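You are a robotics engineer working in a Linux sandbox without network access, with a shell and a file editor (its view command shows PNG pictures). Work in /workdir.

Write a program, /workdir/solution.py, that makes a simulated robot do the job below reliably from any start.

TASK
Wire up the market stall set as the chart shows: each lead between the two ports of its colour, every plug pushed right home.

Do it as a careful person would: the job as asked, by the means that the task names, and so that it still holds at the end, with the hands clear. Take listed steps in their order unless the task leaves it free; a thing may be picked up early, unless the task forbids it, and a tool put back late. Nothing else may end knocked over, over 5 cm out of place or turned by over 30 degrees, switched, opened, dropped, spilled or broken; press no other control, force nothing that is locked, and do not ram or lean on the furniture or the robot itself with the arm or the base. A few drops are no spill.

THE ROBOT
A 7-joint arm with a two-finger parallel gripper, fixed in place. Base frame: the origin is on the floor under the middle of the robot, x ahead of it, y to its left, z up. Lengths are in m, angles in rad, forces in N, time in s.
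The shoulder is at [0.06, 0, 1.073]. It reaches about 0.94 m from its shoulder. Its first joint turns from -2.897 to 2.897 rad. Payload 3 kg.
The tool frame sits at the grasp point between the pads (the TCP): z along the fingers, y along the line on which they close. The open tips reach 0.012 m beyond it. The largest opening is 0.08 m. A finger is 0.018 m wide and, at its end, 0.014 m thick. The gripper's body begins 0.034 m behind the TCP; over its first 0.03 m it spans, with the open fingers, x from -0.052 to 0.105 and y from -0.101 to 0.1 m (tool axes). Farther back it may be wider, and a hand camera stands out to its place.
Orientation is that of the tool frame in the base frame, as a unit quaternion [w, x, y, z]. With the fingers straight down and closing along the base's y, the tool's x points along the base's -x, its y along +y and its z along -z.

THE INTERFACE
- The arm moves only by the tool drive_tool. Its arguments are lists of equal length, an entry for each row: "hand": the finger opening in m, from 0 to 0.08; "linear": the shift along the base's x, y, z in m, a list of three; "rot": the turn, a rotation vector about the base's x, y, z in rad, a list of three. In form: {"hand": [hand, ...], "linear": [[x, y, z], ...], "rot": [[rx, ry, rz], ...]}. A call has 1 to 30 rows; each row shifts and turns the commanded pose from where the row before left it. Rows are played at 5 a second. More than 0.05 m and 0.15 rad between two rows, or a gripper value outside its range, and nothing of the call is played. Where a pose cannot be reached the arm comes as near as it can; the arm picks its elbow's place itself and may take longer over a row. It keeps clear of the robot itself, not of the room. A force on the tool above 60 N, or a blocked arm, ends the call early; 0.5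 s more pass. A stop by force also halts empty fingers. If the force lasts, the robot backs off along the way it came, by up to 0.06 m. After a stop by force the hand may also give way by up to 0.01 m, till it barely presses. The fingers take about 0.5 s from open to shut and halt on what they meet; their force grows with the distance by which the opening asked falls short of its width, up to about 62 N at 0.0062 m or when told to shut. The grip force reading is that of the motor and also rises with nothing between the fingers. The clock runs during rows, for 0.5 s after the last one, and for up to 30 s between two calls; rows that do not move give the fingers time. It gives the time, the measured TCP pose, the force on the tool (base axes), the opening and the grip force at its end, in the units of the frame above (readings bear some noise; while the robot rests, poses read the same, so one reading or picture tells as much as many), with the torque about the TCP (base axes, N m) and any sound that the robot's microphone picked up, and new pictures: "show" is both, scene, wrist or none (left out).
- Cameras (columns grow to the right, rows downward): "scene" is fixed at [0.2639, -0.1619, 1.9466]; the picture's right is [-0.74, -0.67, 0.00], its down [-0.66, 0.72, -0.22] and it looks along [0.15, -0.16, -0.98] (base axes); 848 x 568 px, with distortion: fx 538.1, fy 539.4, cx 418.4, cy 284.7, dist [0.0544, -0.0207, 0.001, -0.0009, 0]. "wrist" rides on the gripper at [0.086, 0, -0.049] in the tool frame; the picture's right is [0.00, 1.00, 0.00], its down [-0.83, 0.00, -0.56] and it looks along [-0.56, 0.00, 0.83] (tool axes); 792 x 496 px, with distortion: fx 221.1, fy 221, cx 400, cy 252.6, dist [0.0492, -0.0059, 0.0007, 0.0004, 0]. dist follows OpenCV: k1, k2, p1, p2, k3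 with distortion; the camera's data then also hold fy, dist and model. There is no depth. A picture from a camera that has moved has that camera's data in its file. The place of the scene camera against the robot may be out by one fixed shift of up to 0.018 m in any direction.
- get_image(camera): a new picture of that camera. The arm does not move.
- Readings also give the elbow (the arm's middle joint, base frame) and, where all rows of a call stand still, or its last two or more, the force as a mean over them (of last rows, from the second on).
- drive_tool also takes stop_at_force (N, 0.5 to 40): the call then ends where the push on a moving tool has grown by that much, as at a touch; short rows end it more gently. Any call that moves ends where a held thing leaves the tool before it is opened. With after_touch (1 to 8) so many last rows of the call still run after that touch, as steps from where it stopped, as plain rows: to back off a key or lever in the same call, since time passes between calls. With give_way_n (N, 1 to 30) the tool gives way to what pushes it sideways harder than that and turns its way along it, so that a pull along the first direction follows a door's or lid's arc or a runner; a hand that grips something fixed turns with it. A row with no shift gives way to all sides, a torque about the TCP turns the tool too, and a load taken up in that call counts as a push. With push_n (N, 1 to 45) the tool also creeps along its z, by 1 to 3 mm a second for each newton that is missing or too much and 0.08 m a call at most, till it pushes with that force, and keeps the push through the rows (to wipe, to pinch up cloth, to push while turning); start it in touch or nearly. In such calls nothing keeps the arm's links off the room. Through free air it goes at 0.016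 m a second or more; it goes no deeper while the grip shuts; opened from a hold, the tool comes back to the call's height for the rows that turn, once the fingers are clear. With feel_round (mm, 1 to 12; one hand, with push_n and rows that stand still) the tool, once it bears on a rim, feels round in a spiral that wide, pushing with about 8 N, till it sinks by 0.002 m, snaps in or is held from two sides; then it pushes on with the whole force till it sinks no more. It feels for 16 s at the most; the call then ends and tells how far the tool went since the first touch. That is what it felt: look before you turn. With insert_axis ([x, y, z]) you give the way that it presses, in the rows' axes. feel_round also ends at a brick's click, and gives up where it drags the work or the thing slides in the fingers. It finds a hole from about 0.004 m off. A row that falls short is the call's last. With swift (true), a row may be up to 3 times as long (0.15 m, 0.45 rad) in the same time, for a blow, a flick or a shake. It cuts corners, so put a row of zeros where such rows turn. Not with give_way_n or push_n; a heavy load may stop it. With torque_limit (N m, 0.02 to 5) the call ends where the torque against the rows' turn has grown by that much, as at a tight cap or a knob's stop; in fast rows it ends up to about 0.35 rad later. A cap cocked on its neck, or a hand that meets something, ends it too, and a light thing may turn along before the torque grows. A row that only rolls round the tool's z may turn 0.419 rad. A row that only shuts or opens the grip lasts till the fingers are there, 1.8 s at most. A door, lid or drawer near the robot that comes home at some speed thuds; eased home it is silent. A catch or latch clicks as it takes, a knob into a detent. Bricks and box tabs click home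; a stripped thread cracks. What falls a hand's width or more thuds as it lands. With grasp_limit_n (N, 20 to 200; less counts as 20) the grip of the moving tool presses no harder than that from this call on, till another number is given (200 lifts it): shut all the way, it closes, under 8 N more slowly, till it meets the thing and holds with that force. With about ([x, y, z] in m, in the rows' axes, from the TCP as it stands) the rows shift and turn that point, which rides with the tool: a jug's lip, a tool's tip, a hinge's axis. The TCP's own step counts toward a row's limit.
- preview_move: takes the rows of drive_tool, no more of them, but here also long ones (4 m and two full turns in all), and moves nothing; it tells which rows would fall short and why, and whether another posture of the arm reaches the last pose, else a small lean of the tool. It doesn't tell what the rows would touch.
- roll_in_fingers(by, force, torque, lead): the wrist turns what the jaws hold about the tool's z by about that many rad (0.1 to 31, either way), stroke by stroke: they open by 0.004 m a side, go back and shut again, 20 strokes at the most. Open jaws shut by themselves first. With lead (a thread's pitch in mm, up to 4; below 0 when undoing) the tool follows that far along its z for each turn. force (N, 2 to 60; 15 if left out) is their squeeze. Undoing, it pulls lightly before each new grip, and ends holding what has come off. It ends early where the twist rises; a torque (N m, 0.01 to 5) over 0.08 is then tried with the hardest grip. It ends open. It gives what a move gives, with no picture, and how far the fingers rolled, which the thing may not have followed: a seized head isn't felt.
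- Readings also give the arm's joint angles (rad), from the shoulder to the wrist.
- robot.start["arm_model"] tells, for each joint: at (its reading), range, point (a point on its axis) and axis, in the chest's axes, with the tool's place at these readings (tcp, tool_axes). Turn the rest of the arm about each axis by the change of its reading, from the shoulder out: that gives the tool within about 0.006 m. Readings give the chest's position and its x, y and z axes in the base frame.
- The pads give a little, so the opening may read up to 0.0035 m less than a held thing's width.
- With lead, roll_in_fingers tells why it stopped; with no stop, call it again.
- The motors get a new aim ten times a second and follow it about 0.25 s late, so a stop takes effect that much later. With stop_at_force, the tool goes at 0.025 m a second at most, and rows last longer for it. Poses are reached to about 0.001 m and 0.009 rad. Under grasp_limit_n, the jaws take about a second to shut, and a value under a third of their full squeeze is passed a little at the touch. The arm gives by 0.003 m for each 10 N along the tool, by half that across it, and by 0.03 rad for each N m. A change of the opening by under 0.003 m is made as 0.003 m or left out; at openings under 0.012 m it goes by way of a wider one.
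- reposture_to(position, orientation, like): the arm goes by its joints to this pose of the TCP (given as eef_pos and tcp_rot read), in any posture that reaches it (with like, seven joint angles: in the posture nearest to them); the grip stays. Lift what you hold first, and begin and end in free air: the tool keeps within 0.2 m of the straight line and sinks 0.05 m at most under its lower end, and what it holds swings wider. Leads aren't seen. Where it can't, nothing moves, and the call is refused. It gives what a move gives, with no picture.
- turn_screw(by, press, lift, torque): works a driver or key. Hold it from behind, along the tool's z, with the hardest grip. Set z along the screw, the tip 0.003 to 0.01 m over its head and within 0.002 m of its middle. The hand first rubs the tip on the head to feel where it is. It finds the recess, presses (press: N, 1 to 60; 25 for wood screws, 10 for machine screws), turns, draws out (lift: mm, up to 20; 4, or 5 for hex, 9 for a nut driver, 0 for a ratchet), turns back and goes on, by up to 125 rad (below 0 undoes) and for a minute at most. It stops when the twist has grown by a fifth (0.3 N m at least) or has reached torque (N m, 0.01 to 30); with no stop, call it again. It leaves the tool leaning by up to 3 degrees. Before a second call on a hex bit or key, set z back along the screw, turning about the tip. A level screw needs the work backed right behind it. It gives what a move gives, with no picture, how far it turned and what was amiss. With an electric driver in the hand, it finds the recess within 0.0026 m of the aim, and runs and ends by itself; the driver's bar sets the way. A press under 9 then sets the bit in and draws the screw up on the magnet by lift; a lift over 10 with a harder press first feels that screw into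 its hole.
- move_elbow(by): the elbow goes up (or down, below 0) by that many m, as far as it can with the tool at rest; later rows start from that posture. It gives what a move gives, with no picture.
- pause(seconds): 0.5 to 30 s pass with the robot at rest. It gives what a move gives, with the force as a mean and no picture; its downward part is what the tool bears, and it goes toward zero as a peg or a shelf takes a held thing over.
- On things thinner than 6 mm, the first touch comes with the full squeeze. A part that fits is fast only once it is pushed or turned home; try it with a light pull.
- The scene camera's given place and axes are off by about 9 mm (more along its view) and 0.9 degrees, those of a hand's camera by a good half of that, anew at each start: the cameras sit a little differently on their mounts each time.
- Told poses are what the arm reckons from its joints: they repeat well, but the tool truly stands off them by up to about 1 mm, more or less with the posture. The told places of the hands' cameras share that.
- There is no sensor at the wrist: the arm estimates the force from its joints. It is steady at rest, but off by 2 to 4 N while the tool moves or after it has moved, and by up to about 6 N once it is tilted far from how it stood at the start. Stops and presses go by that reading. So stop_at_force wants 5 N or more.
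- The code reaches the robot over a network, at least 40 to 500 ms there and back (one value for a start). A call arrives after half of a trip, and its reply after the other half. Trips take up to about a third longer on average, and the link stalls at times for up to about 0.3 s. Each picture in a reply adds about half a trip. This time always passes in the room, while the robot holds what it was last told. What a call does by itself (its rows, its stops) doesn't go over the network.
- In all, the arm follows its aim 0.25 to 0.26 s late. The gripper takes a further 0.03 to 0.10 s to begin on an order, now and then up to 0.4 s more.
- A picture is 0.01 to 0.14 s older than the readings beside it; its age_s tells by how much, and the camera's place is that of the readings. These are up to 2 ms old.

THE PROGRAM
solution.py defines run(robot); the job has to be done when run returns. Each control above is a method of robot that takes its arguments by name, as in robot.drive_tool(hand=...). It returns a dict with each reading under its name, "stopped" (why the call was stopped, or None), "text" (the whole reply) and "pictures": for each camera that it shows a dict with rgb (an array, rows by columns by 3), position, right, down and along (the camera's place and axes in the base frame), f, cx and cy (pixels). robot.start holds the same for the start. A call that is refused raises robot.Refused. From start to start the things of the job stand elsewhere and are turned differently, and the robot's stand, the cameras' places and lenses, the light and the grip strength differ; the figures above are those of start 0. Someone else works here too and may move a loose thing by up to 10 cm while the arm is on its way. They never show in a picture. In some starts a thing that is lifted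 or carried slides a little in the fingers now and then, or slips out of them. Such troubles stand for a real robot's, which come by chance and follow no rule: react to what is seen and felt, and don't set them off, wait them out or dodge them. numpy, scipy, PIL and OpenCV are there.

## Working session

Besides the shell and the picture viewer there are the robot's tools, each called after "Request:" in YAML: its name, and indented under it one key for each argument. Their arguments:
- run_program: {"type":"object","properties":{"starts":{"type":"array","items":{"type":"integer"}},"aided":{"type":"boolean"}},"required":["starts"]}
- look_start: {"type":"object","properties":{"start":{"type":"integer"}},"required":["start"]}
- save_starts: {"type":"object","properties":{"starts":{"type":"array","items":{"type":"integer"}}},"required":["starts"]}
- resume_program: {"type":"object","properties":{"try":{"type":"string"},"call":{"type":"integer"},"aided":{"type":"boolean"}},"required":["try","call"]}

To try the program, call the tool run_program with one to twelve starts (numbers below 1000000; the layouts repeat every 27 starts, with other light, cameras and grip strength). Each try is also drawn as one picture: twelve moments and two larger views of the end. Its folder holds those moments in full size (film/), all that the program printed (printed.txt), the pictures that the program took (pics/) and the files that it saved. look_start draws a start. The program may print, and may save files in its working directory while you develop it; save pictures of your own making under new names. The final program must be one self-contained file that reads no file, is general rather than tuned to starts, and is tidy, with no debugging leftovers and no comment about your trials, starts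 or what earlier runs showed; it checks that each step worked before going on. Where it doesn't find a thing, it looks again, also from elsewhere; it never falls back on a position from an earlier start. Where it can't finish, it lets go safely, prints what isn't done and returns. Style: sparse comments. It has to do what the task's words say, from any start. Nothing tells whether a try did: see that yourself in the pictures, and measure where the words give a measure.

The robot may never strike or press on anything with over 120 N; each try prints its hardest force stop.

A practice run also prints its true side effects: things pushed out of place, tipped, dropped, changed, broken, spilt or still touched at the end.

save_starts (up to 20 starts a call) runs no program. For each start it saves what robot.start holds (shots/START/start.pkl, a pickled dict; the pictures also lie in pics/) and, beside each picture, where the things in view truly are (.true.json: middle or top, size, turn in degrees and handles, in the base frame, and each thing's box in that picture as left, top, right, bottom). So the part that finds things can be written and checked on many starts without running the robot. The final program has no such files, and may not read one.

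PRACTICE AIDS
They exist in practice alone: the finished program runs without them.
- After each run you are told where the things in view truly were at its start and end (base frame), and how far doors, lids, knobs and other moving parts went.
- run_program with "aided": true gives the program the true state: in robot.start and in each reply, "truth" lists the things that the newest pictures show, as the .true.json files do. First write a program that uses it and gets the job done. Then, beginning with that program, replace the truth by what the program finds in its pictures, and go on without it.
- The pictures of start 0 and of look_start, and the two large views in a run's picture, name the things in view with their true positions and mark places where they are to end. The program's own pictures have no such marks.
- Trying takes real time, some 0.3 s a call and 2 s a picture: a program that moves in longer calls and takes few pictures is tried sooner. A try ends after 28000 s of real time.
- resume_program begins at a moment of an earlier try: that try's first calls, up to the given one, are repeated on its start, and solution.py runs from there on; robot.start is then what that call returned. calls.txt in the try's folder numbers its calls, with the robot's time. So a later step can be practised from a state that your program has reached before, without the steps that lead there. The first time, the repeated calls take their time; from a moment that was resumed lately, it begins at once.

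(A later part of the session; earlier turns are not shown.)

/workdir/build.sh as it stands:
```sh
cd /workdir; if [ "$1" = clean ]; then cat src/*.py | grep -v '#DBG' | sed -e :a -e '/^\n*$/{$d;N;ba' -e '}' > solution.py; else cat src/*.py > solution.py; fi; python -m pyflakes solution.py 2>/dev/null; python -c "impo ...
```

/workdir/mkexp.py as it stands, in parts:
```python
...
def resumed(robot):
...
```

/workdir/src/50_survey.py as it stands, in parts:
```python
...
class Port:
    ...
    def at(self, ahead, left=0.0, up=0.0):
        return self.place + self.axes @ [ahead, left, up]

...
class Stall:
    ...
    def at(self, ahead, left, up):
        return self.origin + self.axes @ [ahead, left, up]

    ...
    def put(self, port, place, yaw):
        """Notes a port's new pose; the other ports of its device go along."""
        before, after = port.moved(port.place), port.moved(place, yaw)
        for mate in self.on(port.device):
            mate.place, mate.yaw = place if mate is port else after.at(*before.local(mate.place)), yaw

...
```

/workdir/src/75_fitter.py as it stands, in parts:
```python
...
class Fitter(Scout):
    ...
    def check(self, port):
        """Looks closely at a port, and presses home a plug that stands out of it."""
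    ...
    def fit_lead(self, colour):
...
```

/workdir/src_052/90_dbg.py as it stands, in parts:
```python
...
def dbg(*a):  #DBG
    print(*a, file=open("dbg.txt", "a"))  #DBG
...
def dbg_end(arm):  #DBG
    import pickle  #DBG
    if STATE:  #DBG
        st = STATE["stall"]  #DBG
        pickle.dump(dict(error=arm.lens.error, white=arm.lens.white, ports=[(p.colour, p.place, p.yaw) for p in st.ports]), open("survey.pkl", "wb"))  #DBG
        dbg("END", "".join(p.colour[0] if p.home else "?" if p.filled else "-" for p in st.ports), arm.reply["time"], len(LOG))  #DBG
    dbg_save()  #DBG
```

```bash
cd /workdir && cat src/10_core.py src/40_arm.py
```

```text
"""Wires up the stall: each lead goes between the two ports of its colour."""
import contextlib
import itertools
from collections import Counter, namedtuple
from functools import cached_property

import cv2
import numpy as np
from scipy.optimize import least_squares
from scipy.spatial.transform import Rotation

UP = np.array([0.0, 0.0, 1.0])

# hue and hue range in degrees, hole in square mm, plug body and nose in m, the rolls at which it goes in
Kind = namedtuple("Kind", "hue hues hole width height nose rolls", defaults=[(0.0,)])
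KINDS = {
    "orange": Kind(21, (11, 35), 143, 0.015, 0.015, 0.013),
    "blue": Kind(218, (195, 250), 103, 0.017, 0.010, 0.009),
    "green": Kind(117, (85, 165), 100, 0.017, 0.010, 0.009),
    "yellow": Kind(45, (35, 72), 143, 0.015, 0.015, 0.013),
    "red": Kind(0, (-30, 11), 48, 0.012, 0.012, 0.010, (0.0, 0.3, -0.3, 0.45, -0.45, 0.58, -0.58)),
}
# the chart's devices and their ports, from left to right
CHART = {"drawer": ["orange"], "printer": ["orange", "blue"], "till": ["blue", "green", "yellow"],
         "reader": ["green"], "modem": ["yellow", "red"], "battery": ["red"]}
SCREWED_DOWN = ("printer", "reader", "modem")
PORT_PITCH = 0.06
BODY = 0.028
CABLE = 0.004
BEVEL = 0.0006
PORT_HEIGHT = 0.040
SEAT_GAP = 0.0013
LEAD_LENGTH = 0.41

# the fingers' lean, their place ahead of the body's rear end and above its underside, and the plug's roll
Hold = namedtuple("Hold", "tilt along lift roll", defaults=[0.0014, 0.0])
TABLE_HOLDS = [Hold(0.55, 0.001), Hold(0.585, -0.004)]
PRESS_HOLDS = [Hold(0.78, -0.001, -0.004), *TABLE_HOLDS]
SPARE_OPENING = 0.007
PAD_GIVE = 0.0013
EMPTY = 0.0007
# forces in N; a plug that is held lightly can line itself up with its port
PLUG_SQUEEZE = 32
FULL_SQUEEZE = 200
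GENTLE_PUSH = 12
FIRM_PUSH = 34
TAUT = 11
TUG = 15
CARRY_HEIGHT = 0.075
SAFE_HEIGHT = 0.32
# how far a device may be left from where it stood
MOST_SHIFT = 0.042
MOST_SWING = np.radians(25)


class Stuck(Exception):
    pass


# ---------------------------------------------------------------- geometry

def heading(yaw):
    return np.array([np.cos(yaw), np.sin(yaw), 0.0])


def bearing(v):
    return float(np.arctan2(v[1], v[0]))


def wrap(angle, period=2 * np.pi):
    return (angle + period / 2) % period - period / 2


def turn(rotvec):
    return cv2.Rodrigues(np.asarray(rotvec, float))[0]


def spin_between(axes, goal_axes):
    return Rotation.from_matrix(goal_axes @ axes.T).as_rotvec()


def frame(yaw, pitch=0.0, roll=0.0):
    """Columns: ahead, left, up. Positive pitch dips the nose."""
    return turn([0, 0, yaw]) @ turn([0, pitch, 0]) @ turn([roll, 0, 0])


def tool_axes(yaw, tilt, roll=0.0):
    """Fingers down, leaning ahead by tilt, with the camera behind them."""
    return frame(yaw, 0.0, roll) @ turn([0, np.pi - tilt, 0])


def box_gap(points, box):
    """Least distance from the points to a box given by two corners; below zero inside it."""
    out = np.maximum(np.subtract(box[0], points), np.subtract(points, box[1]))
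    return (np.linalg.norm(np.maximum(out, 0), axis=-1) + np.minimum(out.max(-1), 0)).min()


def lattice(*ticks):
    return np.array(list(itertools.product(*ticks)), float)


def sample(image, uv):
    uv = np.asarray(uv, np.float32)
    flat = uv.reshape(-1, 2)
    padded = np.zeros((-(-max(len(flat), 1) // 256) * 256, 2), np.float32)
    padded[:len(flat)] = flat
    out = cv2.remap(image, padded.reshape(-1, 256, 2), None, cv2.INTER_LINEAR)
    return out.reshape((-1,) + image.shape[2:])[:len(flat)].reshape(uv.shape[:-1] + image.shape[2:])


def disc(radius):
    return cv2.getStructuringElement(cv2.MORPH_ELLIPSE, (2 * radius + 1, 2 * radius + 1))


# ---------------------------------------------------------------- camera

class Lens:
    """What is learnt about the wrist camera: its error on the mount and its colour cast."""

    def __init__(self):
        self.error = np.zeros(6)
        self.white = None


class View:
    def __init__(self, picture, lens):
        self.lens = lens
        self.rgb = np.asarray(picture["rgb"], np.uint8)
        self.told_place = np.array(picture["position"], float)
        axes = np.column_stack([picture["right"], picture["down"], picture["along"]])
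        self.told_axes = Rotation.from_matrix(axes).as_matrix()
        self.focal = np.array([picture["f"], picture.get("fy", picture["f"])], float)
        self.middle = np.array([picture["cx"], picture["cy"]], float)
        self.dist = np.array(picture.get("dist", np.zeros(5)), float)

    @property
    def place(self):
        return self.told_place + self.told_axes @ self.lens.error[:3]

    @property
    def axes(self):
        return self.told_axes @ turn(self.lens.error[3:])

    def distort(self, n):
        k1, k2, p1, p2, k3 = self.dist
        x, y = n[..., 0], n[..., 1]
        r2 = np.minimum(x * x + y * y, 6.0)
        gain = 1 + r2 * (k1 + r2 * (k2 + r2 * k3))
        return np.stack([x * gain + 2 * p1 * x * y + p2 * (r2 + 2 * x * x),
                         y * gain + p1 * (r2 + 2 * y * y) + 2 * p2 * x * y], -1)

    def to_pixels(self, n):
        return self.distort(n) * self.focal + self.middle

    def to_plane(self, uv):
        target = (np.asarray(uv, float) - self.middle) / self.focal
        n = target.copy()
        for _ in range(10):
            n += 0.9 * (target - self.distort(n))
        return n

    def project(self, points):
        c = (points - self.place) @ self.axes
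        return self.to_pixels(np.clip(c[..., :2] / np.maximum(c[..., 2:], 1e-4), -9, 9))

    def rays(self, uv):
        n = self.to_plane(uv)
        return np.concatenate([n, np.ones_like(n[..., :1])], -1) @ self.axes.T

    def on_level(self, uv, z):
        d = self.rays(uv)
        return self.place + d * (z - self.place[2]) / np.minimum(d[..., 2:], -1e-3)

    def shows(self, uv, margin=2):
        size = np.array(self.rgb.shape[1::-1])
        return np.all((uv > margin) & (uv < size - 1 - margin), -1)

    @cached_property
    def hsv(self):
        rgb = cv2.GaussianBlur(np.float32(self.rgb), (0, 0), 0.6)
        white = grey_of(self.rgb) if self.lens.white is None else self.lens.white
        hsv = cv2.cvtColor(rgb * np.float32(white.mean() / white / 255), cv2.COLOR_RGB2HSV)
        hsv[..., 0] = (hsv[..., 0] + 60) % 360 - 60
        return hsv

    def mask(self, hues, saturation=0.33, fringe=3):
        """Pixels of these hues, without the dim fringe that blur and reflections add."""
        h, s, v = np.moveaxis(self.hsv, -1, 0)
        strong = s * v > np.maximum(0.1, 0.42 * cv2.dilate(s * v, disc(fringe)))
        return np.uint8((h >= hues[0]) & (h < hues[1]) & (s > saturation) & strong)

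    @cached_property
    def leads(self):
        return {colour: np.float32(self.mask(kind.hues)) for colour, kind in KINDS.items()}

    def tint(self, colour, around):
        """1 for the colour as it looks among the given pixels, 0 for any shade of grey."""
        low, high = np.maximum(around.min(0), 0).astype(int), np.maximum(around.max(0), 0).astype(int) + 1
        part = np.s_[low[1]:high[1], low[0]:high[0]]
        pixels = self.rgb[part][self.leads[colour][part] > 0]
        if len(pixels) < 10:
            return np.zeros(self.rgb.shape[:2], np.float32)
        return contrast(self.rgb, np.median(pixels, 0), self.lens.white)


def contrast(rgb, colour, ground):
    weights = colour - ground * (colour @ ground) / (ground @ ground)
    return np.float32(rgb) @ np.float32(weights / max(weights @ colour, 1.0))


def grey_of(rgb):
    """The commonest pale tint in a picture, which is that of the table."""
    px = rgb[::4, ::4].reshape(-1, 3).astype(float)
    px = px[(px.min(1) > 0.7 * px.max(1)) & (px.min(1) > 70) & (px.max(1) < 250)]
    if len(px) < 100:
        return np.ones(3)
    tint = px / px.mean(1, keepdims=True)
    grey = np.median(tint, 0)
    for _ in range(4):
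        gap = np.linalg.norm(tint - grey, axis=1)
        grey = tint[gap <= np.percentile(gap, 40)].mean(0)
    return grey


# ---------------------------------------------------------------- arm

def hand_points():
    """Points on the hand in the tool frame: its body's rounded edges, the box in front, camera and flange."""
    across = np.linspace(-0.101, 0.101, 68)
    half = np.interp(np.abs(across), [0.088, 0.097, 0.101], [0.02, 0.016, 0.01])
    ring = [0.05 * heading(angle) - depth * UP for angle in np.arange(12) * np.pi / 6 for depth in (0.12, 0.2)]
    return np.concatenate(
        [np.column_stack([side * share * half, across, np.full(68, z)])
         for side in (-1, 1) for share, z in ((0.75, -0.034), (1, -0.038), (1, -0.07), (1, -0.1))]
        + [lattice((-0.01, -0.003, 0.003, 0.01), (-0.101, 0.101), np.arange(-0.034, -0.1, -0.005)),
           lattice((-0.053, -0.04), (-0.016, 0, 0.016), (-0.047, -0.066, -0.085)),
           lattice((0.08, 0.088, 0.096), np.linspace(-0.018, 0.018, 5), (-0.051,)),
           lattice((0.111,), np.linspace(-0.018, 0.018, 5), (-0.07,)), ring])


def finger_points(opening):
    across = opening / 2 + np.array([0, 0.007, 0.014])
    return lattice((-0.009, 0, 0.009), np.r_[across, -across], (0.012, 0.002))


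def finger_drop(tilt):
    """How far the lowest corner of a finger lies below the TCP."""
    return 0.009 * abs(np.sin(tilt)) + 0.012 * np.cos(tilt)


HAND = hand_points()
HAND_BODY = ((-0.018, -0.1, -0.1), (0.018, 0.1, -0.034))


class Arm:
    def __init__(self, robot):
        self.robot = robot
        self.lens = Lens()
        self.sounds = ""
        self.stall, self.carried = None, np.zeros((0, 3))
        self.note(robot.start)
        self.aim, self.aim_axes = self.place, self.axes
        self.hand = min(0.08, self.width)
        model = robot.start["arm_model"]
        shoulder, elbow, wrist = (np.array(model["point"][i]) for i in (1, 3, 5))
        self.shoulder = shoulder + robot.start["chest position"]
        self.span = np.linalg.norm(elbow - shoulder) + np.linalg.norm(wrist - elbow)
        self.wrist_back = abs((wrist - model["tcp"]) @ model["axis"][6])
        self.wrist_out = np.linalg.norm(np.cross(wrist - model["tcp"], model["axis"][6]))
        self.mid_roll = np.mean(model["range"][6])

    def note(self, reply):
        self.reply = reply
        self.place = np.array(reply["eef_pos"], float)
        w, x, y, z = reply["tcp_rot"]
        self.axes = Rotation.from_quat([x, y, z, w]).as_matrix()
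        self.width = reply["gripper_width"]
        self.force = np.array(reply.get("mean force", reply["wrist_force"]), float)
        picture = (reply.get("pictures") or {}).get("wrist")
        self.view = View(picture, self.lens) if picture else None
        self.sounds += str(reply.get("heard") or "")
        LOG.append(reply)  #DBG

    @property
    def held_back(self):
        return "force" in str(self.reply.get("stopped"))

    @property
    def snapped(self):
        return self.sounds.rfind("snap") > self.sounds.rfind("pop")

    def reach_left(self, place, axes):
        x, y, z = (place - self.shoulder) @ axes
        return self.span - np.hypot(z - self.wrist_back, np.hypot(x, y) - self.wrist_out)

    def within_reach(self, place, axes):
        while self.reach_left(place, axes) < 0.015:
            place = place - 0.01 * heading(bearing(place - self.shoulder))
        return place

    def easy_tilt(self, place, tilt):
        """Near the shoulder the wrist cannot lean the fingers far ahead."""
        return min(tilt, max(0.1, 2.2 * (np.linalg.norm((place - self.shoulder)[:2]) - 0.36)))

    def clearance(self, place, axes):
        points = np.r_[HAND, finger_points(max(self.hand, self.width)), finger_points(self.hand), self.carried]
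        return self.stall.hand_room([place], axes, points) if self.stall else 1.0

    def poses_along(self, waypoints, step=0.012, swing=0.1, start=None):
        place, axes = start or (self.aim, self.aim_axes)
        for goal, goal_axes in waypoints:
            shift, spin = goal - place, spin_between(axes, goal_axes)
            count = int(max(np.linalg.norm(shift) / step, np.linalg.norm(spin) / swing)) + 1
            for share in np.arange(1, count + 1) / count:
                yield place + share * shift, turn(share * spin) @ axes
            place, axes = goal, goal_axes

    def is_clear(self, waypoints, margin):
        return all(self.clearance(*pose) >= margin for pose in self.poses_along(waypoints))

    def paced(self, waypoints, step, swing):
        """A pose for each row; they lie closer together where the hand is near a device."""
        last = (self.aim, self.aim_axes)
        for pose in self.poses_along(waypoints, step, swing):
            near = min(self.clearance(*pose), self.clearance(*last) + 0.006) < 0.011
            yield from self.poses_along([pose], 0.005, 0.04, last) if near else [pose]
            last = pose

    def rows_through(self, poses):
        """The robot takes rows to four decimals, so they are rounded such that they still add up."""
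        poses = [(self.aim, self.aim_axes), *poses]
        rows = [np.r_[b[0] - a[0], spin_between(a[1], b[1])] for a, b in zip(poses, poses[1:])]
        return np.diff(np.round(np.cumsum([np.zeros(6), *rows], 0), 4), axis=0).round(4)

    def can_follow(self, waypoints):
        rows = self.rows_through(self.poses_along(waypoints, 1.0, 2.0))
        try:
            text = self.robot.preview_move(hand=[self.hand] * len(rows), linear=rows[:, :3].tolist(),
                                           rot=rows[:, 3:].tolist())["text"]
        except self.robot.Refused:
            return False
        dbg("   preview", text[:200])  #DBG
        return "short" not in text

    def follow(self, waypoints, hand=None, step=0.04, swing=0.14, rest=0, look=False, **options):
        """Drives through the waypoints; False if the robot stopped or fell short."""
        narrow = self.hand
        if hand is not None:
            self.hand = round(float(hand), 4)
        rows = np.r_[self.rows_through(self.paced(waypoints, step, swing)), np.zeros((max(rest, 2 * look), 6))]
        # The fingers open only once the hand is well on its way.
        rows = np.c_[rows, np.where(np.arange(len(rows)) < (len(rows) - 3) // 2, min(narrow, self.hand), self.hand)]
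        if not self.play(rows, look, **options):
            return False
        dbg_move(self, waypoints, options)  #DBG
        # A stop leaves the robot's own aim unknown; at rest in free air it shows again.
        if look and np.linalg.norm(spin_between(self.aim_axes, self.axes)) > 0.009:
            self.aim_axes = self.axes
        if look and np.linalg.norm(self.aim - self.place) > 0.002:
            self.aim = self.place
        return True

    def play(self, rows, look=False, **options):
        """A row holds a shift, a turn and an opening."""
        while len(rows):
            part, rows = rows[:30], rows[30:]
            show = {"show": "wrist"} if look and not len(rows) else {}
            self.note(self.robot.drive_tool(hand=part[:, 6].tolist(), linear=part[:, :3].tolist(),
                                            rot=part[:, 3:6].tolist(), **show, **options))
            if self.reply["stopped"] or "out of reach" in self.reply["text"]:
                dbg_move(self, [(self.place,)], options)  #DBG
                self.aim, self.aim_axes, self.view = self.place, self.axes, None
                return False
            for row in part:
                self.aim, self.aim_axes = self.aim + row[:3], turn(row[3:6]) @ self.aim_axes
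        return True

    def go(self, place=None, axes=None, **options):
        return self.follow([(self.aim if place is None else place, self.aim_axes if axes is None else axes)], **options)

    def shut(self, squeeze):
        self.go(hand=0.0, rest=3, grasp_limit_n=squeeze)

    def look(self, place=None, axes=None, **options):
        self.go(place, axes, look=True, **options)
        return self.picture()

    def picture(self):
        if self.view is None:
            pictures = self.robot.get_image(camera="wrist")["pictures"]
            self.view = View(pictures["wrist"], self.lens)
            LOG.append(dict(self.reply, pictures=pictures))  #DBG
            dbg("   #%d P image" % (len(LOG) - 1))  #DBG
        return self.view

    def is_snagged(self, held_colour):
        """Whether the picture shows another lead across the fingers."""
        view, along = self.picture(), np.linspace(-0.032, 0.006, 60)
        across = self.width / 2 + np.interp(along, [-0.032, -0.008, 0], [0.018, 0.008, 0.005])
        faces = np.concatenate([np.column_stack([np.full(60, 0.009), side * across, along]) for side in (-1, 1)])
        others = sum(layer for colour, layer in view.leads.items() if colour != held_colour)
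        if sample(others, view.project(self.place + faces @ self.axes.T)).sum() > 4: dbg("  SNAG")  #DBG
        return sample(others, view.project(self.place + faces @ self.axes.T)).sum() > 4

    def ease(self):
        """Frees a cramped arm where it stands: the last joint turns off its stop and the elbow goes up."""
        roll = np.clip(self.mid_roll - self.reply["joint angles"][6], -1.0, 1.0)
        rolled = [(self.aim, self.aim_axes @ turn([0, 0, roll]))]
        if self.is_clear(rolled, 0.01):
            self.follow(rolled, stop_at_force=TUG)
        with contextlib.suppress(self.robot.Refused):
            self.note(self.robot.move_elbow(by=0.3))
            self.aim, self.aim_axes = self.place, self.axes
        dbg("  EASE")  #DBG

    def unwind(self, place):
        """Goes by the joints to a place in free air, ending with the elbow up and the wrist straight."""
        azimuth = bearing(place - self.shoulder)
        x, y, z, w = Rotation.from_matrix(tool_axes(azimuth, 0.0)).as_quat()
        with contextlib.suppress(self.robot.Refused):
            self.note(self.robot.reposture_to(position=place.tolist(), orientation=[w, x, y, z],
                                              like=[azimuth, 0.0, 0.0, 2.1, 0.0, 1.0, 0.0]))
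            dbg("   #%d unwound" % (len(LOG) - 1), self.reply["joint angles"])  #DBG
            self.aim, self.aim_axes = self.place, self.axes
```

```bash
cd /workdir && cat src/60_scout.py src/65_room.py; cat exp10.py; cat mkexp.py; sed -n 100,115p runs/041_start1020/calls.txt | cut -c1-150; grep -n "==" runs/041_start1020/dbg.txt | head -20
```

```text
# ---------------------------------------------------------------- moving and looking

class Scout:
    """Moves the hand about the stall and keeps track of what is loose there."""

    def __init__(self, arm, stall):
        self.arm, self.stall = arm, stall
        self.lying, self.overlaps, self.steep_view = [], set(), None

    def route(self, place, axes):
        """Waypoints to a pose that keep above the leads and off the devices."""
        arm, stall = self.arm, self.stall
        ends = [(arm.aim, arm.aim_axes), (place, axes)]
        needed = min(0.012, *(arm.clearance(*end) - 0.002 for end in ends))
        for front in (1.0, -0.06, -0.1, -0.15, -0.22):
            route = []
            for end, end_axes in ends:
                ahead, left, up = stall.local(end)
                route.append((stall.at(min(ahead, front), left, max(up, CARRY_HEIGHT)), end_axes))
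            route.append(ends[1])
            if arm.is_clear(route, needed):
                break
        return route

    def unwind(self, towards):
        """Rises, with whatever lean the wrist allows, and takes up an easy posture again."""
        arm, stall = self.arm, self.stall
        start, end = (stall.at(min(p[0], -0.17), p[1], SAFE_HEIGHT) for p in map(stall.local, (arm.aim, towards)))
        for tilt in (0.75, 0.2, 1.1):
            axes = tool_axes(bearing(start - arm.shoulder), tilt)
            arm.follow(self.route(arm.within_reach(start, axes), axes), stop_at_force=TUG)
            if stall.local(arm.place)[2] > 0.22:
                arm.unwind(arm.within_reach(end, tool_axes(0.0, 0.0)))
                return
            arm.ease()

    def shed_cable(self, towards):
        """A cable that has caught on a finger slips off when the hand goes the other way."""
        arm, stall = self.arm, self.stall
        left = stall.local(arm.place)[1]
        place = stall.at(-0.13, np.clip(left + np.copysign(0.4, left - stall.local(towards)[1]), -0.5, 0.5), 0.16)
        axes = tool_axes(stall.yaw, 0.1)
        arm.follow(self.route(arm.within_reach(place, axes), axes), stop_at_force=TUG)

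    def travel(self, place, axes, **options):
        for last in (False, False, True):
            arrived = self.arm.follow(self.route(place, axes), stop_at_force=TUG, **options)
            if arrived or last:
                return arrived
            if self.arm.held_back:
                self.shed_cable(place)
            else:
                self.unwind(place)

    def look_from(self, place, yaw, tilt, hand=0.08):
        """The hand goes wide open, so that no plug can catch behind the fingers."""
        axes = tool_axes(yaw, self.arm.easy_tilt(place, tilt))
        place = self.arm.within_reach(place, axes)
        while self.arm.clearance(place, axes) < 0.02:
            place = place - 0.01 * self.stall.axes[:, 0]
        self.travel(place, axes, hand=hand, look=True)
        return self.arm.picture()

    def note_plugs(self, view, left):
        stall = self.stall
        ahead, side = np.mgrid[-0.34:0.02:0.001, left - 0.22:left + 0.22:0.001]
        ground = stall.origin + np.stack([ahead, side, 0 * side], -1) @ stall.axes.T
        plugs = spot_plugs(view, ground)
        self.overlaps.update(overlaps(view, ground))

        def in_view(plug):
            sight = plug.place + np.outer(np.linspace(0, 0.5, 30), view.place - plug.place)
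            return (abs(stall.local(plug.place)[1] - left) < 0.19 and view.shows(view.project(plug.corners())).all()
                    and stall.clearance(sight) > 0.002)

        plugs = list(filter(in_view, plugs))
        kept = [p for p in self.lying if not in_view(p) and not any(q.is_at(p) for q in plugs)]
        self.lying = []
        for colour in KINDS:
            known = [plug for plug in plugs + kept if plug.colour == colour]
            self.lying += sorted(known, key=lambda plug: plug.match < 0.7)[:len(stall.free(colour))]
        dbg("  plugs", *["%s%s %.0f m%.2f" % (p.colour[0], np.round(stall.local(p.place)[:2] * 1e3), np.degrees(wrap(p.yaw - stall.yaw)), p.match) for p in plugs])  #DBG

    def look_down(self, point, height=0.115):
        """Takes a steep view of a point on the table and notes the plugs that it shows."""
        stall = self.stall
        place = np.r_[point[:2], stall.level + height] - 0.015 * stall.axes[:, 0]
        self.steep_view = self.look_from(place, stall.yaw, 0.05)
        self.note_plugs(self.steep_view, stall.local(point)[1])

    def sweep(self, enough, sides=(0.33, 0.0, -0.33), ahead=-0.17):
        if self.stall.local(self.arm.aim)[1] < 0:
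            sides = sides[::-1]
        for side in sides:
            if not enough():
                self.look_down(self.stall.at(ahead, side, 0), height=0.16)

    def likely_place(self, port):
        """Where a loose port was last seen, or else a place past its end of the row."""
        if port.place is not None:
            return port.place
        return self.stall.ports[1].at(0, 0.13) if port.device == "drawer" else self.stall.ports[-2].at(0, -0.11)

    def place_loose(self, port, patches, sightings):
        """Takes the pose of a loose device from its port's patches, if there are enough of them."""
        stall = self.stall
        others = [other.place for other in stall.ports if other.device != port.device and other.place is not None]
        for group in group_patches(patches, stall.level):
            place = group[0]["pose"][:3]
            if (len(group) >= sightings and np.linalg.norm(place - self.likely_place(port)) < 0.18
                    and np.linalg.norm(others - place, axis=1).min() > 0.04 and unlikeness(group, port.colour) < 20):
                pose = adjust([group], self.arm.lens)[0]
                if abs(pose[2] - stall.level - PORT_HEIGHT) < 0.004:
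                    stall.put(port, pose[:3], pose[3])
                    dbg("loose", port.colour, len(group), np.round(stall.local(port.place) * 1e3, 1), np.degrees(port.yaw - stall.yaw))  #DBG
                    return True
        return False

    def look_at_port(self, port):
        patches = []
        for swing, back in ((0.4, 0.07), (-0.3, 0.07), (0.0, 0.16), (0.5, 0.12), (-0.5, 0.12), (0.15, 0.08)):
            yaw = port.yaw + swing
            place = self.likely_place(port) + 0.06 * UP - (back + 0.08 * (port.place is None)) * heading(yaw)
            patches += find_patches(self.look_from(place, yaw, 0.45))
            if self.place_loose(port, patches, 2):
                return True
            self.place_loose(port, patches, 1)
        return False

    def look_at_battery(self):
        """Finds the battery by its handle, which shows even when the modem hides its port."""
        modem, port = self.stall.ports[-2:]
        for side, back in ((-0.14, 0.05), (-0.2, 0.1), (-0.07, 0.1)):
            view = self.look_from(modem.at(-back, side, 0.3), self.stall.yaw, 0.1)
            found = find_handle(view, self.stall, modem.at(0.12, -0.14))
            if found:
                self.stall.put(port, found.place, found.yaw)
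                return True
        return False

    def look_at_seat(self, port, left):
        return self.look_from(port.at(-0.04, left, 0.1), self.stall.yaw, 0.2, hand=0.06)

    def seated(self, port, views):
        """The plug that the views show in a port, and how far it stands out."""
        patch, plug = fit_seated(port, views)
        if port.device not in SCREWED_DOWN and patch.match < 0.6:
            elsewhere = fit_seated(seek_port(port, views), views)
            if elsewhere[0].match > 0.7:
                patch, plug = elsewhere
                self.stall.put(port, np.r_[patch.place[:2], port.place[2]], patch.yaw)
        face = patch.place if patch.match > 0.6 else port.place
        if port.device not in SCREWED_DOWN and np.linalg.norm(face - port.place) > 0.0015:
            lone = len(self.stall.on(port.device)) == 1
            self.stall.put(port, np.r_[face[:2], port.place[2]], patch.yaw if lone else port.yaw)
        gap = (face - plug.at(BODY)) @ port.axes[:, 0]
        dbg("  seat", port.colour, "%.1f m%.2f %.2f" % (gap * 1e3, plug.match, patch.match), np.round(port.local(plug.at(BODY)) * 1e3, 1))  #DBG
        likely = port.snapped and abs(gap) < 0.003
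        return (plug, gap) if plug.match > (0.3 if likely else 0.55) else (None, np.inf)


# ---------------------------------------------------------------- making room

PUSH_OPENING = 0.03
FINGERTIP = np.array([-0.009, -PUSH_OPENING / 2 - 0.012, 0.012])


def hold_pose(plug, hold):
    """The tool's pose when it holds a plug in this way."""
    axes = frame(*plug.angles[:2], hold.roll)
    above = hold.lift + finger_drop(hold.tilt) - plug.kind.height / 2
    return plug.at(hold.along) + above * axes[:, 2], axes @ tool_axes(0.0, hold.tilt)


def best_hold(arm, port, holds, out=0.0, supposed=None, enough=0.005):
    """The first hold that leaves the hand enough room with the plug so far out, or the best; and that room."""
    def room(hold):
        place, axes = hold_pose(Plug(port.colour, port.at(-BODY / 2 - out), [port.yaw, 0, 0]), hold)
        way_in = place - np.outer([0, 0.02, 0.05], port.axes[:, 0])
        return min(arm.stall.hand_room(way_in, axes, supposed=supposed), arm.reach_left(place, axes) - 0.004,
                   place[2] + (HAND @ axes[2]).min() - arm.stall.level - CABLE, enough)

    best = (-np.inf, None)
    for hold, roll in itertools.product(holds, sorted(KINDS[port.colour].rolls, key=lambda roll: abs(roll - port.roll))):
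        if best[0] < enough:
            hold = hold._replace(roll=roll)
            best = max(best, (room(hold), hold))
    return best[::-1]


def has_room(arm, port, margin, supposed=None):
    """Whether a plug can be set into the port and then pressed home."""
    return all(best_hold(arm, port, holds, out, supposed, margin)[1] >= margin
               for holds, out in ((TABLE_HOLDS, KINDS[port.colour].nose - 0.007), (PRESS_HOLDS, 0.0)))


def middle_of(device):
    return np.mean(BODIES[device][0], 0) * [1, 1, 0]


def shifted(port, shift, swing):
    """A lone port after its device has been shifted, and turned about its middle."""
    middle = middle_of(port.device)
    return port.moved(port.at(*middle) + shift - frame(port.yaw + swing) @ middle, port.yaw + swing)


class LooseEnd:
    """The drawer or the battery, which may stand so that the hand cannot get at its port or its neighbour's."""

    def __init__(self, scout, port, neighbour):
        self.scout, self.arm, self.stall = scout, scout.arm, scout.stall
        self.port, self.neighbour, self.first = port, neighbour, port.moved(port.place)
        self.middle = middle_of(port.device)

    def offset(self, pose):
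        return pose.at(*self.middle) - self.first.at(*self.middle), wrap(pose.yaw - self.first.yaw)

    def in_place(self, pose, share=1.0):
        shift, swing = self.offset(pose)
        return np.linalg.norm(shift) < share * MOST_SHIFT and abs(swing) < share * MOST_SWING

    def outline(self, pose):
        low, high = BODIES[pose.device][0]
        ticks = [np.linspace(low[i], high[i], 15) for i in (0, 1)]
        return pose.place + lattice(*ticks, [0.002 - PORT_HEIGHT]) @ pose.axes.T

    def gap_to_others(self, points):
        return self.stall.clearance(points, self.port.moved(None))

    def would_do(self, pose, margin):
        needed = [pose] * (not self.port.home) + [self.neighbour] * (not self.neighbour.home)
        return all(has_room(self.arm, port, margin, pose) for port in needed)

    def plan_push(self):
        """The least push on its face, with one fingertip, that makes room: the hand's way, the shift and the swing."""
        port, others = self.port, self.port.moved(None)
        low, high = BODIES[port.device][0]
        places = np.linspace(low[1] + 0.02, high[1] - 0.02, 5)
        for way, slant, left in lattice(np.arange(0.006, 0.04, 0.004), (0, -0.45, 0.45), places):
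            # A box on its four corners slides along the push and turns with its moment.
            shift, contact = way * heading(slant), np.array([0, left, 0.025])
            swing = np.cross(contact - self.middle, shift)[2] / np.sum((low - self.middle)[:2] ** 2)
            pose = shifted(port, port.axes @ shift, swing)
            if not self.in_place(pose, 0.9) or self.gap_to_others(self.outline(pose)) < 0.003:
                continue
            path = []
            for at, ahead in ((port, -0.02), (port, 0.003), (pose, 0.001)):
                axes = tool_axes(at.yaw + 0.15, 0.75)
                path.append((at.at(*contact + [ahead, 0, 0]) - axes @ FINGERTIP, axes))
            if (all(self.stall.hand_room([place], axes, supposed=others) > 0.005 and self.arm.reach_left(place, axes) > 0.01
                    for place, axes in path) and self.would_do(pose, 0.007)):
                dbg("push", port.device, way, slant, left, np.degrees(swing))  #DBG
                return path, port.axes @ shift, swing
        return None

    def push(self, path, shift, swing):
        arm, port = self.arm, self.port
        if not self.scout.travel(*path[0], hand=PUSH_OPENING):
            return
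        arm.go(*path[1], step=0.004)
        goal, axes = path[2]
        for _ in range(4):
            give = arm.aim - arm.place
            arm.go(goal + give * 0.011 / max(np.linalg.norm(give), 0.011), axes, step=0.002, stop_at_force=35)
            if (goal - arm.place) @ shift < 0.002 * np.linalg.norm(shift):
                break
        share = np.clip(1 - (goal - arm.place) @ shift / (shift @ shift), 0, 2)
        arm.go(arm.place - 0.015 * port.axes[:, 0], step=0.01)
        pose = shifted(port, share * shift, share * swing)
        self.stall.put(port, pose.place, pose.yaw)
        if port.filled:
            self.scout.seated(port, [self.scout.look_at_seat(port, left) for left in (0.03, -0.07)])
        else:
            self.scout.look_at_port(port)

    def plan_slide(self):
        """The least move of the battery by its handle, sideways first, that makes room."""
        axes = self.stall.axes
        moves = lattice(np.arange(-8, 8) * 0.01, np.arange(-9, 1) * 0.01, np.arange(-4, 11) * 0.07)
        effort = np.column_stack([np.hypot(moves[:, 0], moves[:, 1]) / MOST_SHIFT, np.abs(moves[:, 2]) / MOST_SWING])
        for ahead, left, swing in moves[np.argsort(np.linalg.norm(effort, 3, axis=1))]:
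            pose = shifted(self.port, axes @ [ahead, left, 0], swing)
            outline = self.outline(pose)
            behind, beside, _ = np.abs(self.neighbour.local(outline)).max(0)
            astray = (shifted(pose, axes @ [error, 0.008, 0], 0) for error in (0.008, -0.008))
            if (behind < 0.29 and beside < 0.34 and self.gap_to_others(outline) > 0.01
                    and all(self.would_do(other, 0.005) for other in astray)):
                dbg("slide", ahead, left, np.degrees(swing))  #DBG
                return [shifted(self.port, axes @ [0, left, 0], swing), pose]
        return None

    def slide(self, poses):
        """Slides the battery by its handle through the given poses of its port."""
        arm, port = self.arm, self.port

        def at_handle(pose, rise=0.0):
            return pose.at(*HANDLE) + rise * UP, tool_axes(pose.yaw, 0.42) @ turn([0, 0, -np.pi / 2])

        def above(place, axes):
            return [(place - 0.06 * axes[:, 2], axes), (place + 0.13 * UP - 0.1 * self.stall.axes[:, 0], axes)]

        place, axes = at_handle(port)
        way_in = above(place, axes)[::-1]
        if not arm.can_follow(way_in + [at_handle(pose) for pose in [port] + poses]):
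            self.scout.unwind(place)
        if arm.follow(way_in, hand=0.045) and arm.go(place, step=0.01, stop_at_force=10):
            arm.shut(FULL_SQUEEZE)
            if 0.01 < arm.width < 0.022:
                # Bearing part of its weight keeps it from tipping.
                arm.follow([at_handle(pose, 0.006) for pose in [port] + poses], step=0.004, swing=0.035, rest=2)
                yaw = bearing(np.cross(UP, arm.axes[:, 0]))
                self.stall.put(port, np.r_[(arm.place - frame(yaw) @ HANDLE)[:2], port.place[2]], yaw)
                arm.go(np.r_[arm.place[:2], place[2]], arm.axes, step=0.002)
            arm.go(hand=0.045, rest=2)
        arm.follow(above(arm.aim, arm.aim_axes) + [(self.neighbour.at(-0.1, -0.14, 0.24), tool_axes(port.yaw, 0.1))])

    def make_room(self):
        """Moves it as little as it takes; False if it was left as it stood."""
        for tries in range(3):
            if self.would_do(self.port, 0.003):
                return tries > 0
            if plan := self.plan_push():
                self.push(*plan)
            elif self.port.device == "battery" and self.scout.look_at_battery():
                if poses := self.plan_slide():
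                    self.slide(poses)
                self.scout.look_at_port(self.port)
            else:
                return tries > 0
        return True

    def put_back(self):
        """Brings the battery back near its first pose, if it had to go far."""
        for _ in range(3):
            if self.in_place(self.port) or not self.scout.look_at_battery():
                return
            shift, swing = self.offset(self.port)
            shift *= min(1, 0.7 * MOST_SHIFT / max(np.linalg.norm(shift), 1e-6))
            self.slide([shifted(self.first, shift, np.clip(swing, -0.75 * MOST_SWING, 0.75 * MOST_SWING))])
            self.scout.look_at_battery()


def run(robot):
    arm,stall=resumed(robot); f=Fitter(arm,stall)
    p=stall.ports[5]; stall.put(p,stall.at(0.015,0.023,0.0415),stall.yaw+np.radians(3))
    p.filled=True
    try:
        dbg("== yellow 0"); f.check(p); f.fit_lead("green")
    finally: dbg_end(arm)
# mkexp.py RUNDIR EXPFILE : solution.py = src + survey literal + experiment
import sys,pickle,glob,numpy as np
S=pickle.load(open(sys.argv[1]+'/survey.pkl','rb'))
src=''.join(open(f).read() for f in sorted(glob.glob('src/*.py')))
src+='''
def resumed(robot):
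    arm=Arm(robot); dbg_start(arm)
    arm.lens.error=np.array(%r); arm.lens.white=np.array(%r)
    P=%r
    stall=Stall(np.array([p[0] for p in P[1:-1]]))
    for i in (0,-1): stall.ports[i].place,stall.ports[i].yaw=np.array(P[i][0]),P[i][1]
    STATE.update(stall=stall,arm=arm); arm.stall=stall
    if robot.start["grip_force"]>10: arm.hand=0.0
    return arm,stall
'''%(S['error'].tolist(),S['white'].tolist(),[(p[1].tolist(),float(p[2])) for p in S['ports']])
open('solution.py','w').write(src+open(sys.argv[2]).read())
100 183.1 s drive_tool
101 184.0 s drive_tool
102 185.0 s drive_tool
103 185.9 s drive_tool
104 186.9 s drive_tool
105 188.2 s drive_tool
106 190.0 s drive_tool
107 191.2 s drive_tool
108 192.3 s drive_tool
109 193.8 s drive_tool
110 195.2 s drive_tool
111 197.9 s drive_tool
112 200.8 s drive_tool
113 201.5 s preview_move
114 203.8 s drive_tool
115 205.3 s drive_tool
25:== yellow 0 t=50
134:== yellow 0 t=158
182:== red 0 t=195
219:== red 0 t=229
255:== green 0 t=262
291:== green 0 t=294
388:== blue 0 t=396
430:== blue 0 t=432
497:== blue 1 t=488
523:== blue 2 t=518
547:== blue 3 t=546
571:== blue 4 t=575
595:== blue 5 t=603
619:== blue 6 t=631
643:== blue 7 t=660
667:== orange 0 t=688
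714:== orange 0 t=732
762:== inspect 0
863:== inspect 0
```

```bash
cd /workdir && sed -n 25,136p runs/041_start1020/dbg.txt | cut -c1-140 | grep -v "^   #" | head -70; sed -n 60,90p runs/041_start1020/calls.txt | tr '\n' ';'; ls runs | tail -20
```

```text
== yellow 0 t=50
  plugs g[-70.  81.] -12 m1.00 y[ -83. -119.] 15 m1.00 y[-106.  -35.] 15 m0.97
  port 5
  plug [-107.2  -35.6    1.8] [15.4  1.8 -0.6] 0.98
  grips D4 D4 trace 16
   preview every row is in reach
  sight [] [[-3.7, -1.2, 2.7]]
  sight [] [[-5.3, 1.1, 3.2]]
loose yellow 2 [-3.2 21.4 41.7] 0.30361043083163813
  held [-0.03 -0.19  2.21] [-0. -0.] 0.7
      d=-3.0 [-2.2  0.2  0. ] 1.5 0.8 -0.4 
      d=1.7 [1.1 1.1 0.1] 0.1 -0.6 1.7 
      d=3.4 [ 2.3  0.2 -0.4] 0.9 -1.2 1.4 
      d=5.1 [ 3.6  0.3 -0.1] 3.3 -1.1 0.6 
      d=7.7 [ 5.8  0.  -0.2] 3.1 -1.8 1.0 
      d=10.3 [ 6.1  0.1 -0.2] 12.0 1.1 -1.1 
      d=12.9 [ 6.7  0.  -0.6] 14.3 0.6 -0.4 
      d=15.5 [ 9.  -0.7 -0.6] 17.1 3.3 -0.4 
      d=18.1 [11.2 -1.6 -0.7] 19.4 6.6 -0.9 
      d=20.7 [13.8 -1.9 -1. ] 19.0 5.3 -0.3 
      d=23.3 [21.8 -1.6 -1. ] 4.6 1.6 -0.8 
      d=20.8 [21.5 -1.4 -0.9] -2.3 1.8 2.8 
      d=20.8 [21.6 -1.4 -1. ] -3.4 -2.9 3.5 
      d=20.8 [21.6 -1.4 -0.9] -4.2 -1.3 3.5 
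  seat yellow 6.2 m1.00 1.00 [-6.2 -0.6 -0.5]
      d=9.4 [ 7.9 -0.4 -0.5] 6.0 3.5 -1.2 
      d=12.0 [10.4 -0.8 -0.4] 6.0 2.0 -1.9 
      d=14.6 [13.5 -0.8 -0.6] 6.7 3.5 -0.9 
      d=17.2 [16.  -1.2 -0.4] 8.0 2.4 -0.5 
      d=17.2 [15.9 -1.   0.4] 6.3 3.1 -3.7 
  seat yellow 6.9 m1.00 1.00 [-6.9 -0.5 -1.2]
      d=8.7 [ 7.6 -0.1 -1.4] 1.6 1.4 1.8 
      d=11.3 [ 9.6 -0.5 -1.4] 3.3 3.1 2.8 
      d=13.9 [12.8 -0.6 -1.5] 1.3 2.3 2.2 
      d=16.5 [15.3 -0.5 -1.3] 3.2 0.9 2.7 
      d=19.1 [17.4 -0.4 -1.5] 2.6 1.4 3.6 
  seat yellow 5.9 m1.00 1.00 [-5.9 -0.4 -0.8]
      d=9.7 [ 8.6 -0.7 -1. ] 6.5 0.9 2.0 
      d=12.3 [10.3 -0.7 -0.6] 5.8 2.7 1.5 
      d=14.9 [12.5 -0.4 -0.8] 7.2 1.8 1.9 
      d=17.5 [15.4 -0.1 -1. ] 8.6 2.4 0.9 
      d=20.1 [18.   0.1 -0.9] 5.9 2.4 1.9 
  seat yellow 6.1 m1.00 1.00 [-6.1 -0.3 -0.8]
== yellow 0 t=158
  plugs y[ -78. -119.] -4 m0.99
60 120.9 s drive_tool;61 122.8 s drive_tool;62 124.0 s drive_tool;63 125.0 s drive_tool;64 126.0 s drive_tool;65 127.0 s drive_tool;66 127.9 s drive_tool;67 128.9 s drive_tool;68 130.4 s drive_tool;69 131.7 s drive_tool;70 134.3 s drive_tool;71 136.6 s drive_tool;72 139.8 s drive_tool;73 141.9 s drive_tool;74 143.7 s drive_tool;75 144.9 s drive_tool;76 145.9 s drive_tool;77 146.8 s drive_tool;78 147.8 s drive_tool;79 148.8 s drive_tool;80 149.7 s drive_tool;81 151.1 s drive_tool;82 153.0 s drive_tool;83 155.6 s drive_tool;84 157.9 s drive_tool;85 160.7 s drive_tool;86 163.5 s drive_tool;87 164.2 s preview_move;88 166.1 s drive_tool;89 167.7 s drive_tool;90 169.4 s drive_tool;047_start1025
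047_start1028
048_start1022
049_start1012
049_start1022
050_start1012
051_start1012
052_start2025
052_start2026
052_start2028
052_start2029
052_start2030
052_start2031
052_start2033
052_start2034
052_start2035
052_start2036
052_start2037
052_start2042
053_start2033
```

```bash
cd /workdir && cat > exp10.py <<'E'
def run(robot):
    arm,stall=resumed(robot); f=Fitter(arm,stall)
    p=stall.ports[5]; stall.put(p,stall.at(0.015,0.023,0.0415),stall.yaw+np.radians(3))
    p.filled=True; stall.slippery.add("till")
    try:
        dbg("== yellow 0"); f.check(p); f.fit_lead("green")
    finally: dbg_end(arm)
E
python mkexp.py runs/041_start1020 exp10.py
```

```text
(no output)
```

Request:
resume_program:
  try: "041_start1020"
  call: 84
  aided: true

```text
start 1020: the program ran to its end; ended at 419 s after 84 calls; force stops 0; side effects: none; picture: runs/054_start1020/film.png
truly, at the start (base frame, m): orange lead middle [0.534, 0.43, 0.736]; orange plug middle [0.66, 0.447, 0.741], turned -102.0 degrees; orange plug middle [0.642, 0.362, 0.741], turned -102.0 degrees; blue lead middle [0.537, 0.213, 0.736]; blue plug middle [0.615, 0.308, 0.739], turned -64.0 degrees; blue plug middle [0.662, 0.235, 0.739], turned -58.0 degrees; green lead middle [0.539, 0.189, 0.738]; green plug middle [0.667, 0.178, 0.74], turned -119.0 degrees; green plug middle [0.625, 0.103, 0.739], turned -113.0 degrees; yellow lead middle [0.455, -0.057, 0.736]; yellow plug middle [0.571, -0.004, 0.741], turned -85.0 degrees; yellow plug middle [0.578, -0.09, 0.741], turned -85.0 degrees; red lead middle [0.311, -0.109, 0.733]; red plug middle [0.433, -0.076, 0.74], turned -94.0 degrees; red plug middle [0.425, -0.161, 0.74], turned -95.0 degrees
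truly, at the end (base frame, m): orange lead middle [0.534, 0.43, 0.736]; orange plug middle [0.66, 0.447, 0.741], turned -102.0 degrees; orange plug middle [0.642, 0.362, 0.741], turned -102.0 degrees; blue lead middle [0.537, 0.213, 0.736]; blue plug middle [0.615, 0.308, 0.739], turned -64.0 degrees; blue plug middle [0.662, 0.235, 0.739], turned -58.0 degrees; green lead middle [0.58, 0.025, 0.755]; green plug middle [0.729, 0.083, 0.773], turned -94.0 degrees; green plug middle [0.649, -0.084, 0.774], turned -101.0 degrees; yellow lead middle [0.545, -0.005, 0.745]; yellow plug middle [0.721, 0.023, 0.773], turned -95.0 degrees; yellow plug middle [0.583, -0.094, 0.741], turned -105.0 degrees; red lead middle [0.335, -0.077, 0.735]; red plug middle [0.474, -0.004, 0.74], turned -77.0 degrees; red plug middle [0.425, -0.162, 0.74], turned -96.0 degrees; stall till middle [0.834, 0.075, 0.863], turned -94.0 degrees
```

```bash
cd /workdir && grep -v "^   #" runs/054_start1020/dbg.txt | cut -c1-140 | head -90; sh build.sh
```

```text
== yellow 0
  seat yellow 5.5 m1.00 1.00 [-5.5  0.9 -0.6]
  seat yellow 5.6 m0.99 1.00 [-5.5  0.8 -0.7]
  seat yellow 5.7 m0.99 1.00 [-6.   0.6 -0. ]
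  seat yellow 5.6 m0.99 1.00 [-5.6  0.8 -0.8]
== green 0 t=248
  plugs r[-220. -217.] 6 m0.99
  plugs g[-40. 162.] -20 m1.00 g[-68.  81.] -11 m1.00 y[ -78. -121.] -4 m1.00 r[-206.  -55.] 26 m0.97
  plugs b[-117.  282.] 37 m1.00 g[-41. 161.] -19 m1.00 b[-57. 218.] 42 m0.97 g[-69.  80.] -12 m0.97
  port 6
  plug [-70.5  80.1   1.7] [-12.4   2.2   0.2] 0.98
  grips D4 D4 trace 16
   preview every row is in reach
  sight [[-0.12, 1.79], [-0.19, 1.65], [-0.5, 1.38]] [[-1.7, -0.2, 1.9]]
  held [ 0.04 -0.39  1.87] [-0.8  0.1] 0.96
      d=-3.0 [-2.8  0.2 -0.1] -0.4 -0.0 1.9 
      d=1.7 [1.3 0.1 0.3] 1.7 -0.1 -0.8 
      d=3.4 [ 2.8 -0.1  0. ] 5.4 0.1 -1.8 
      d=5.1 [ 3.3 -0.3  0.1] 6.7 0.0 -1.7 
      d=7.7 [4.4 0.  0.1] 10.1 1.0 -3.0 
      d=10.3 [ 5.8 -0.   0.2] 16.3 2.3 -3.3 
      d=12.9 [9.5 0.1 0.1] 10.0 1.9 -2.2 snap
      d=15.5 [10.1  0.3 -0. ] 18.6 2.4 -2.8 
      d=17.8 [10.1  0.3 -0.1] 22.7 2.6 -3.4 
      d=19.0 [10.2  0.4  0. ] 30.1 3.8 -4.4 
== green 0 t=325
  plugs b[-117.  283.] 36 m1.00 b[-57. 218.] 43 m0.97 g[-38. 149.] 40 m0.97
  port 4
  plug [-39.9 148.2   2.2] [40.1  2.1 -0.5] 0.99
  grips D4 D4 trace 20
   preview every row is in reach
  sight [] []
  sight [[-0.22, -0.51]] [[-4.6, 0.8, 0.9]]
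  held [-0.01 -0.11  2.02] [-0.7  0.1] 0.97
      d=-3.0 [-3.6  0.3 -0.7] 0.9 -1.2 0.8 
      d=1.7 [1.1 0.3 0.5] 4.5 0.3 -3.1 
      d=3.4 [1.5 0.5 0.4] 5.1 0.4 -1.4 
      d=5.1 [3.3 0.7 0.2] 5.6 -0.2 -0.8 
      d=7.0 [5.3 0.7 0.3] 5.2 0.8 0.3 
      d=9.0 [7.1 1.3 0.4] 7.1 0.7 0.0 
      d=10.5 [9.1 1.4 0.2] 4.3 0.0 -0.1 
      d=12.8 [11.2  1.2  0.1] 6.4 -0.4 -0.1 
      d=14.5 [12.8  1.1  0.1] 5.6 -0.1 0.3 
      d=11.8 [12.8  1.1  0.2] -3.4 0.1 1.1 
      d=11.8 [12.3  0.8  0.1] -4.1 -4.7 1.4 
      d=11.8 [12.3  0.7  0.1] -3.8 -2.0 0.6 
  seat green 5.1 m1.00 1.00 [-5.1 -0.1 -0.1]
  TAP
  seat green 1.3 m1.00 1.00 [-1.3 -0.3 -0.6]
END ----g?g--- 418.3 83
2016 solution.py
```

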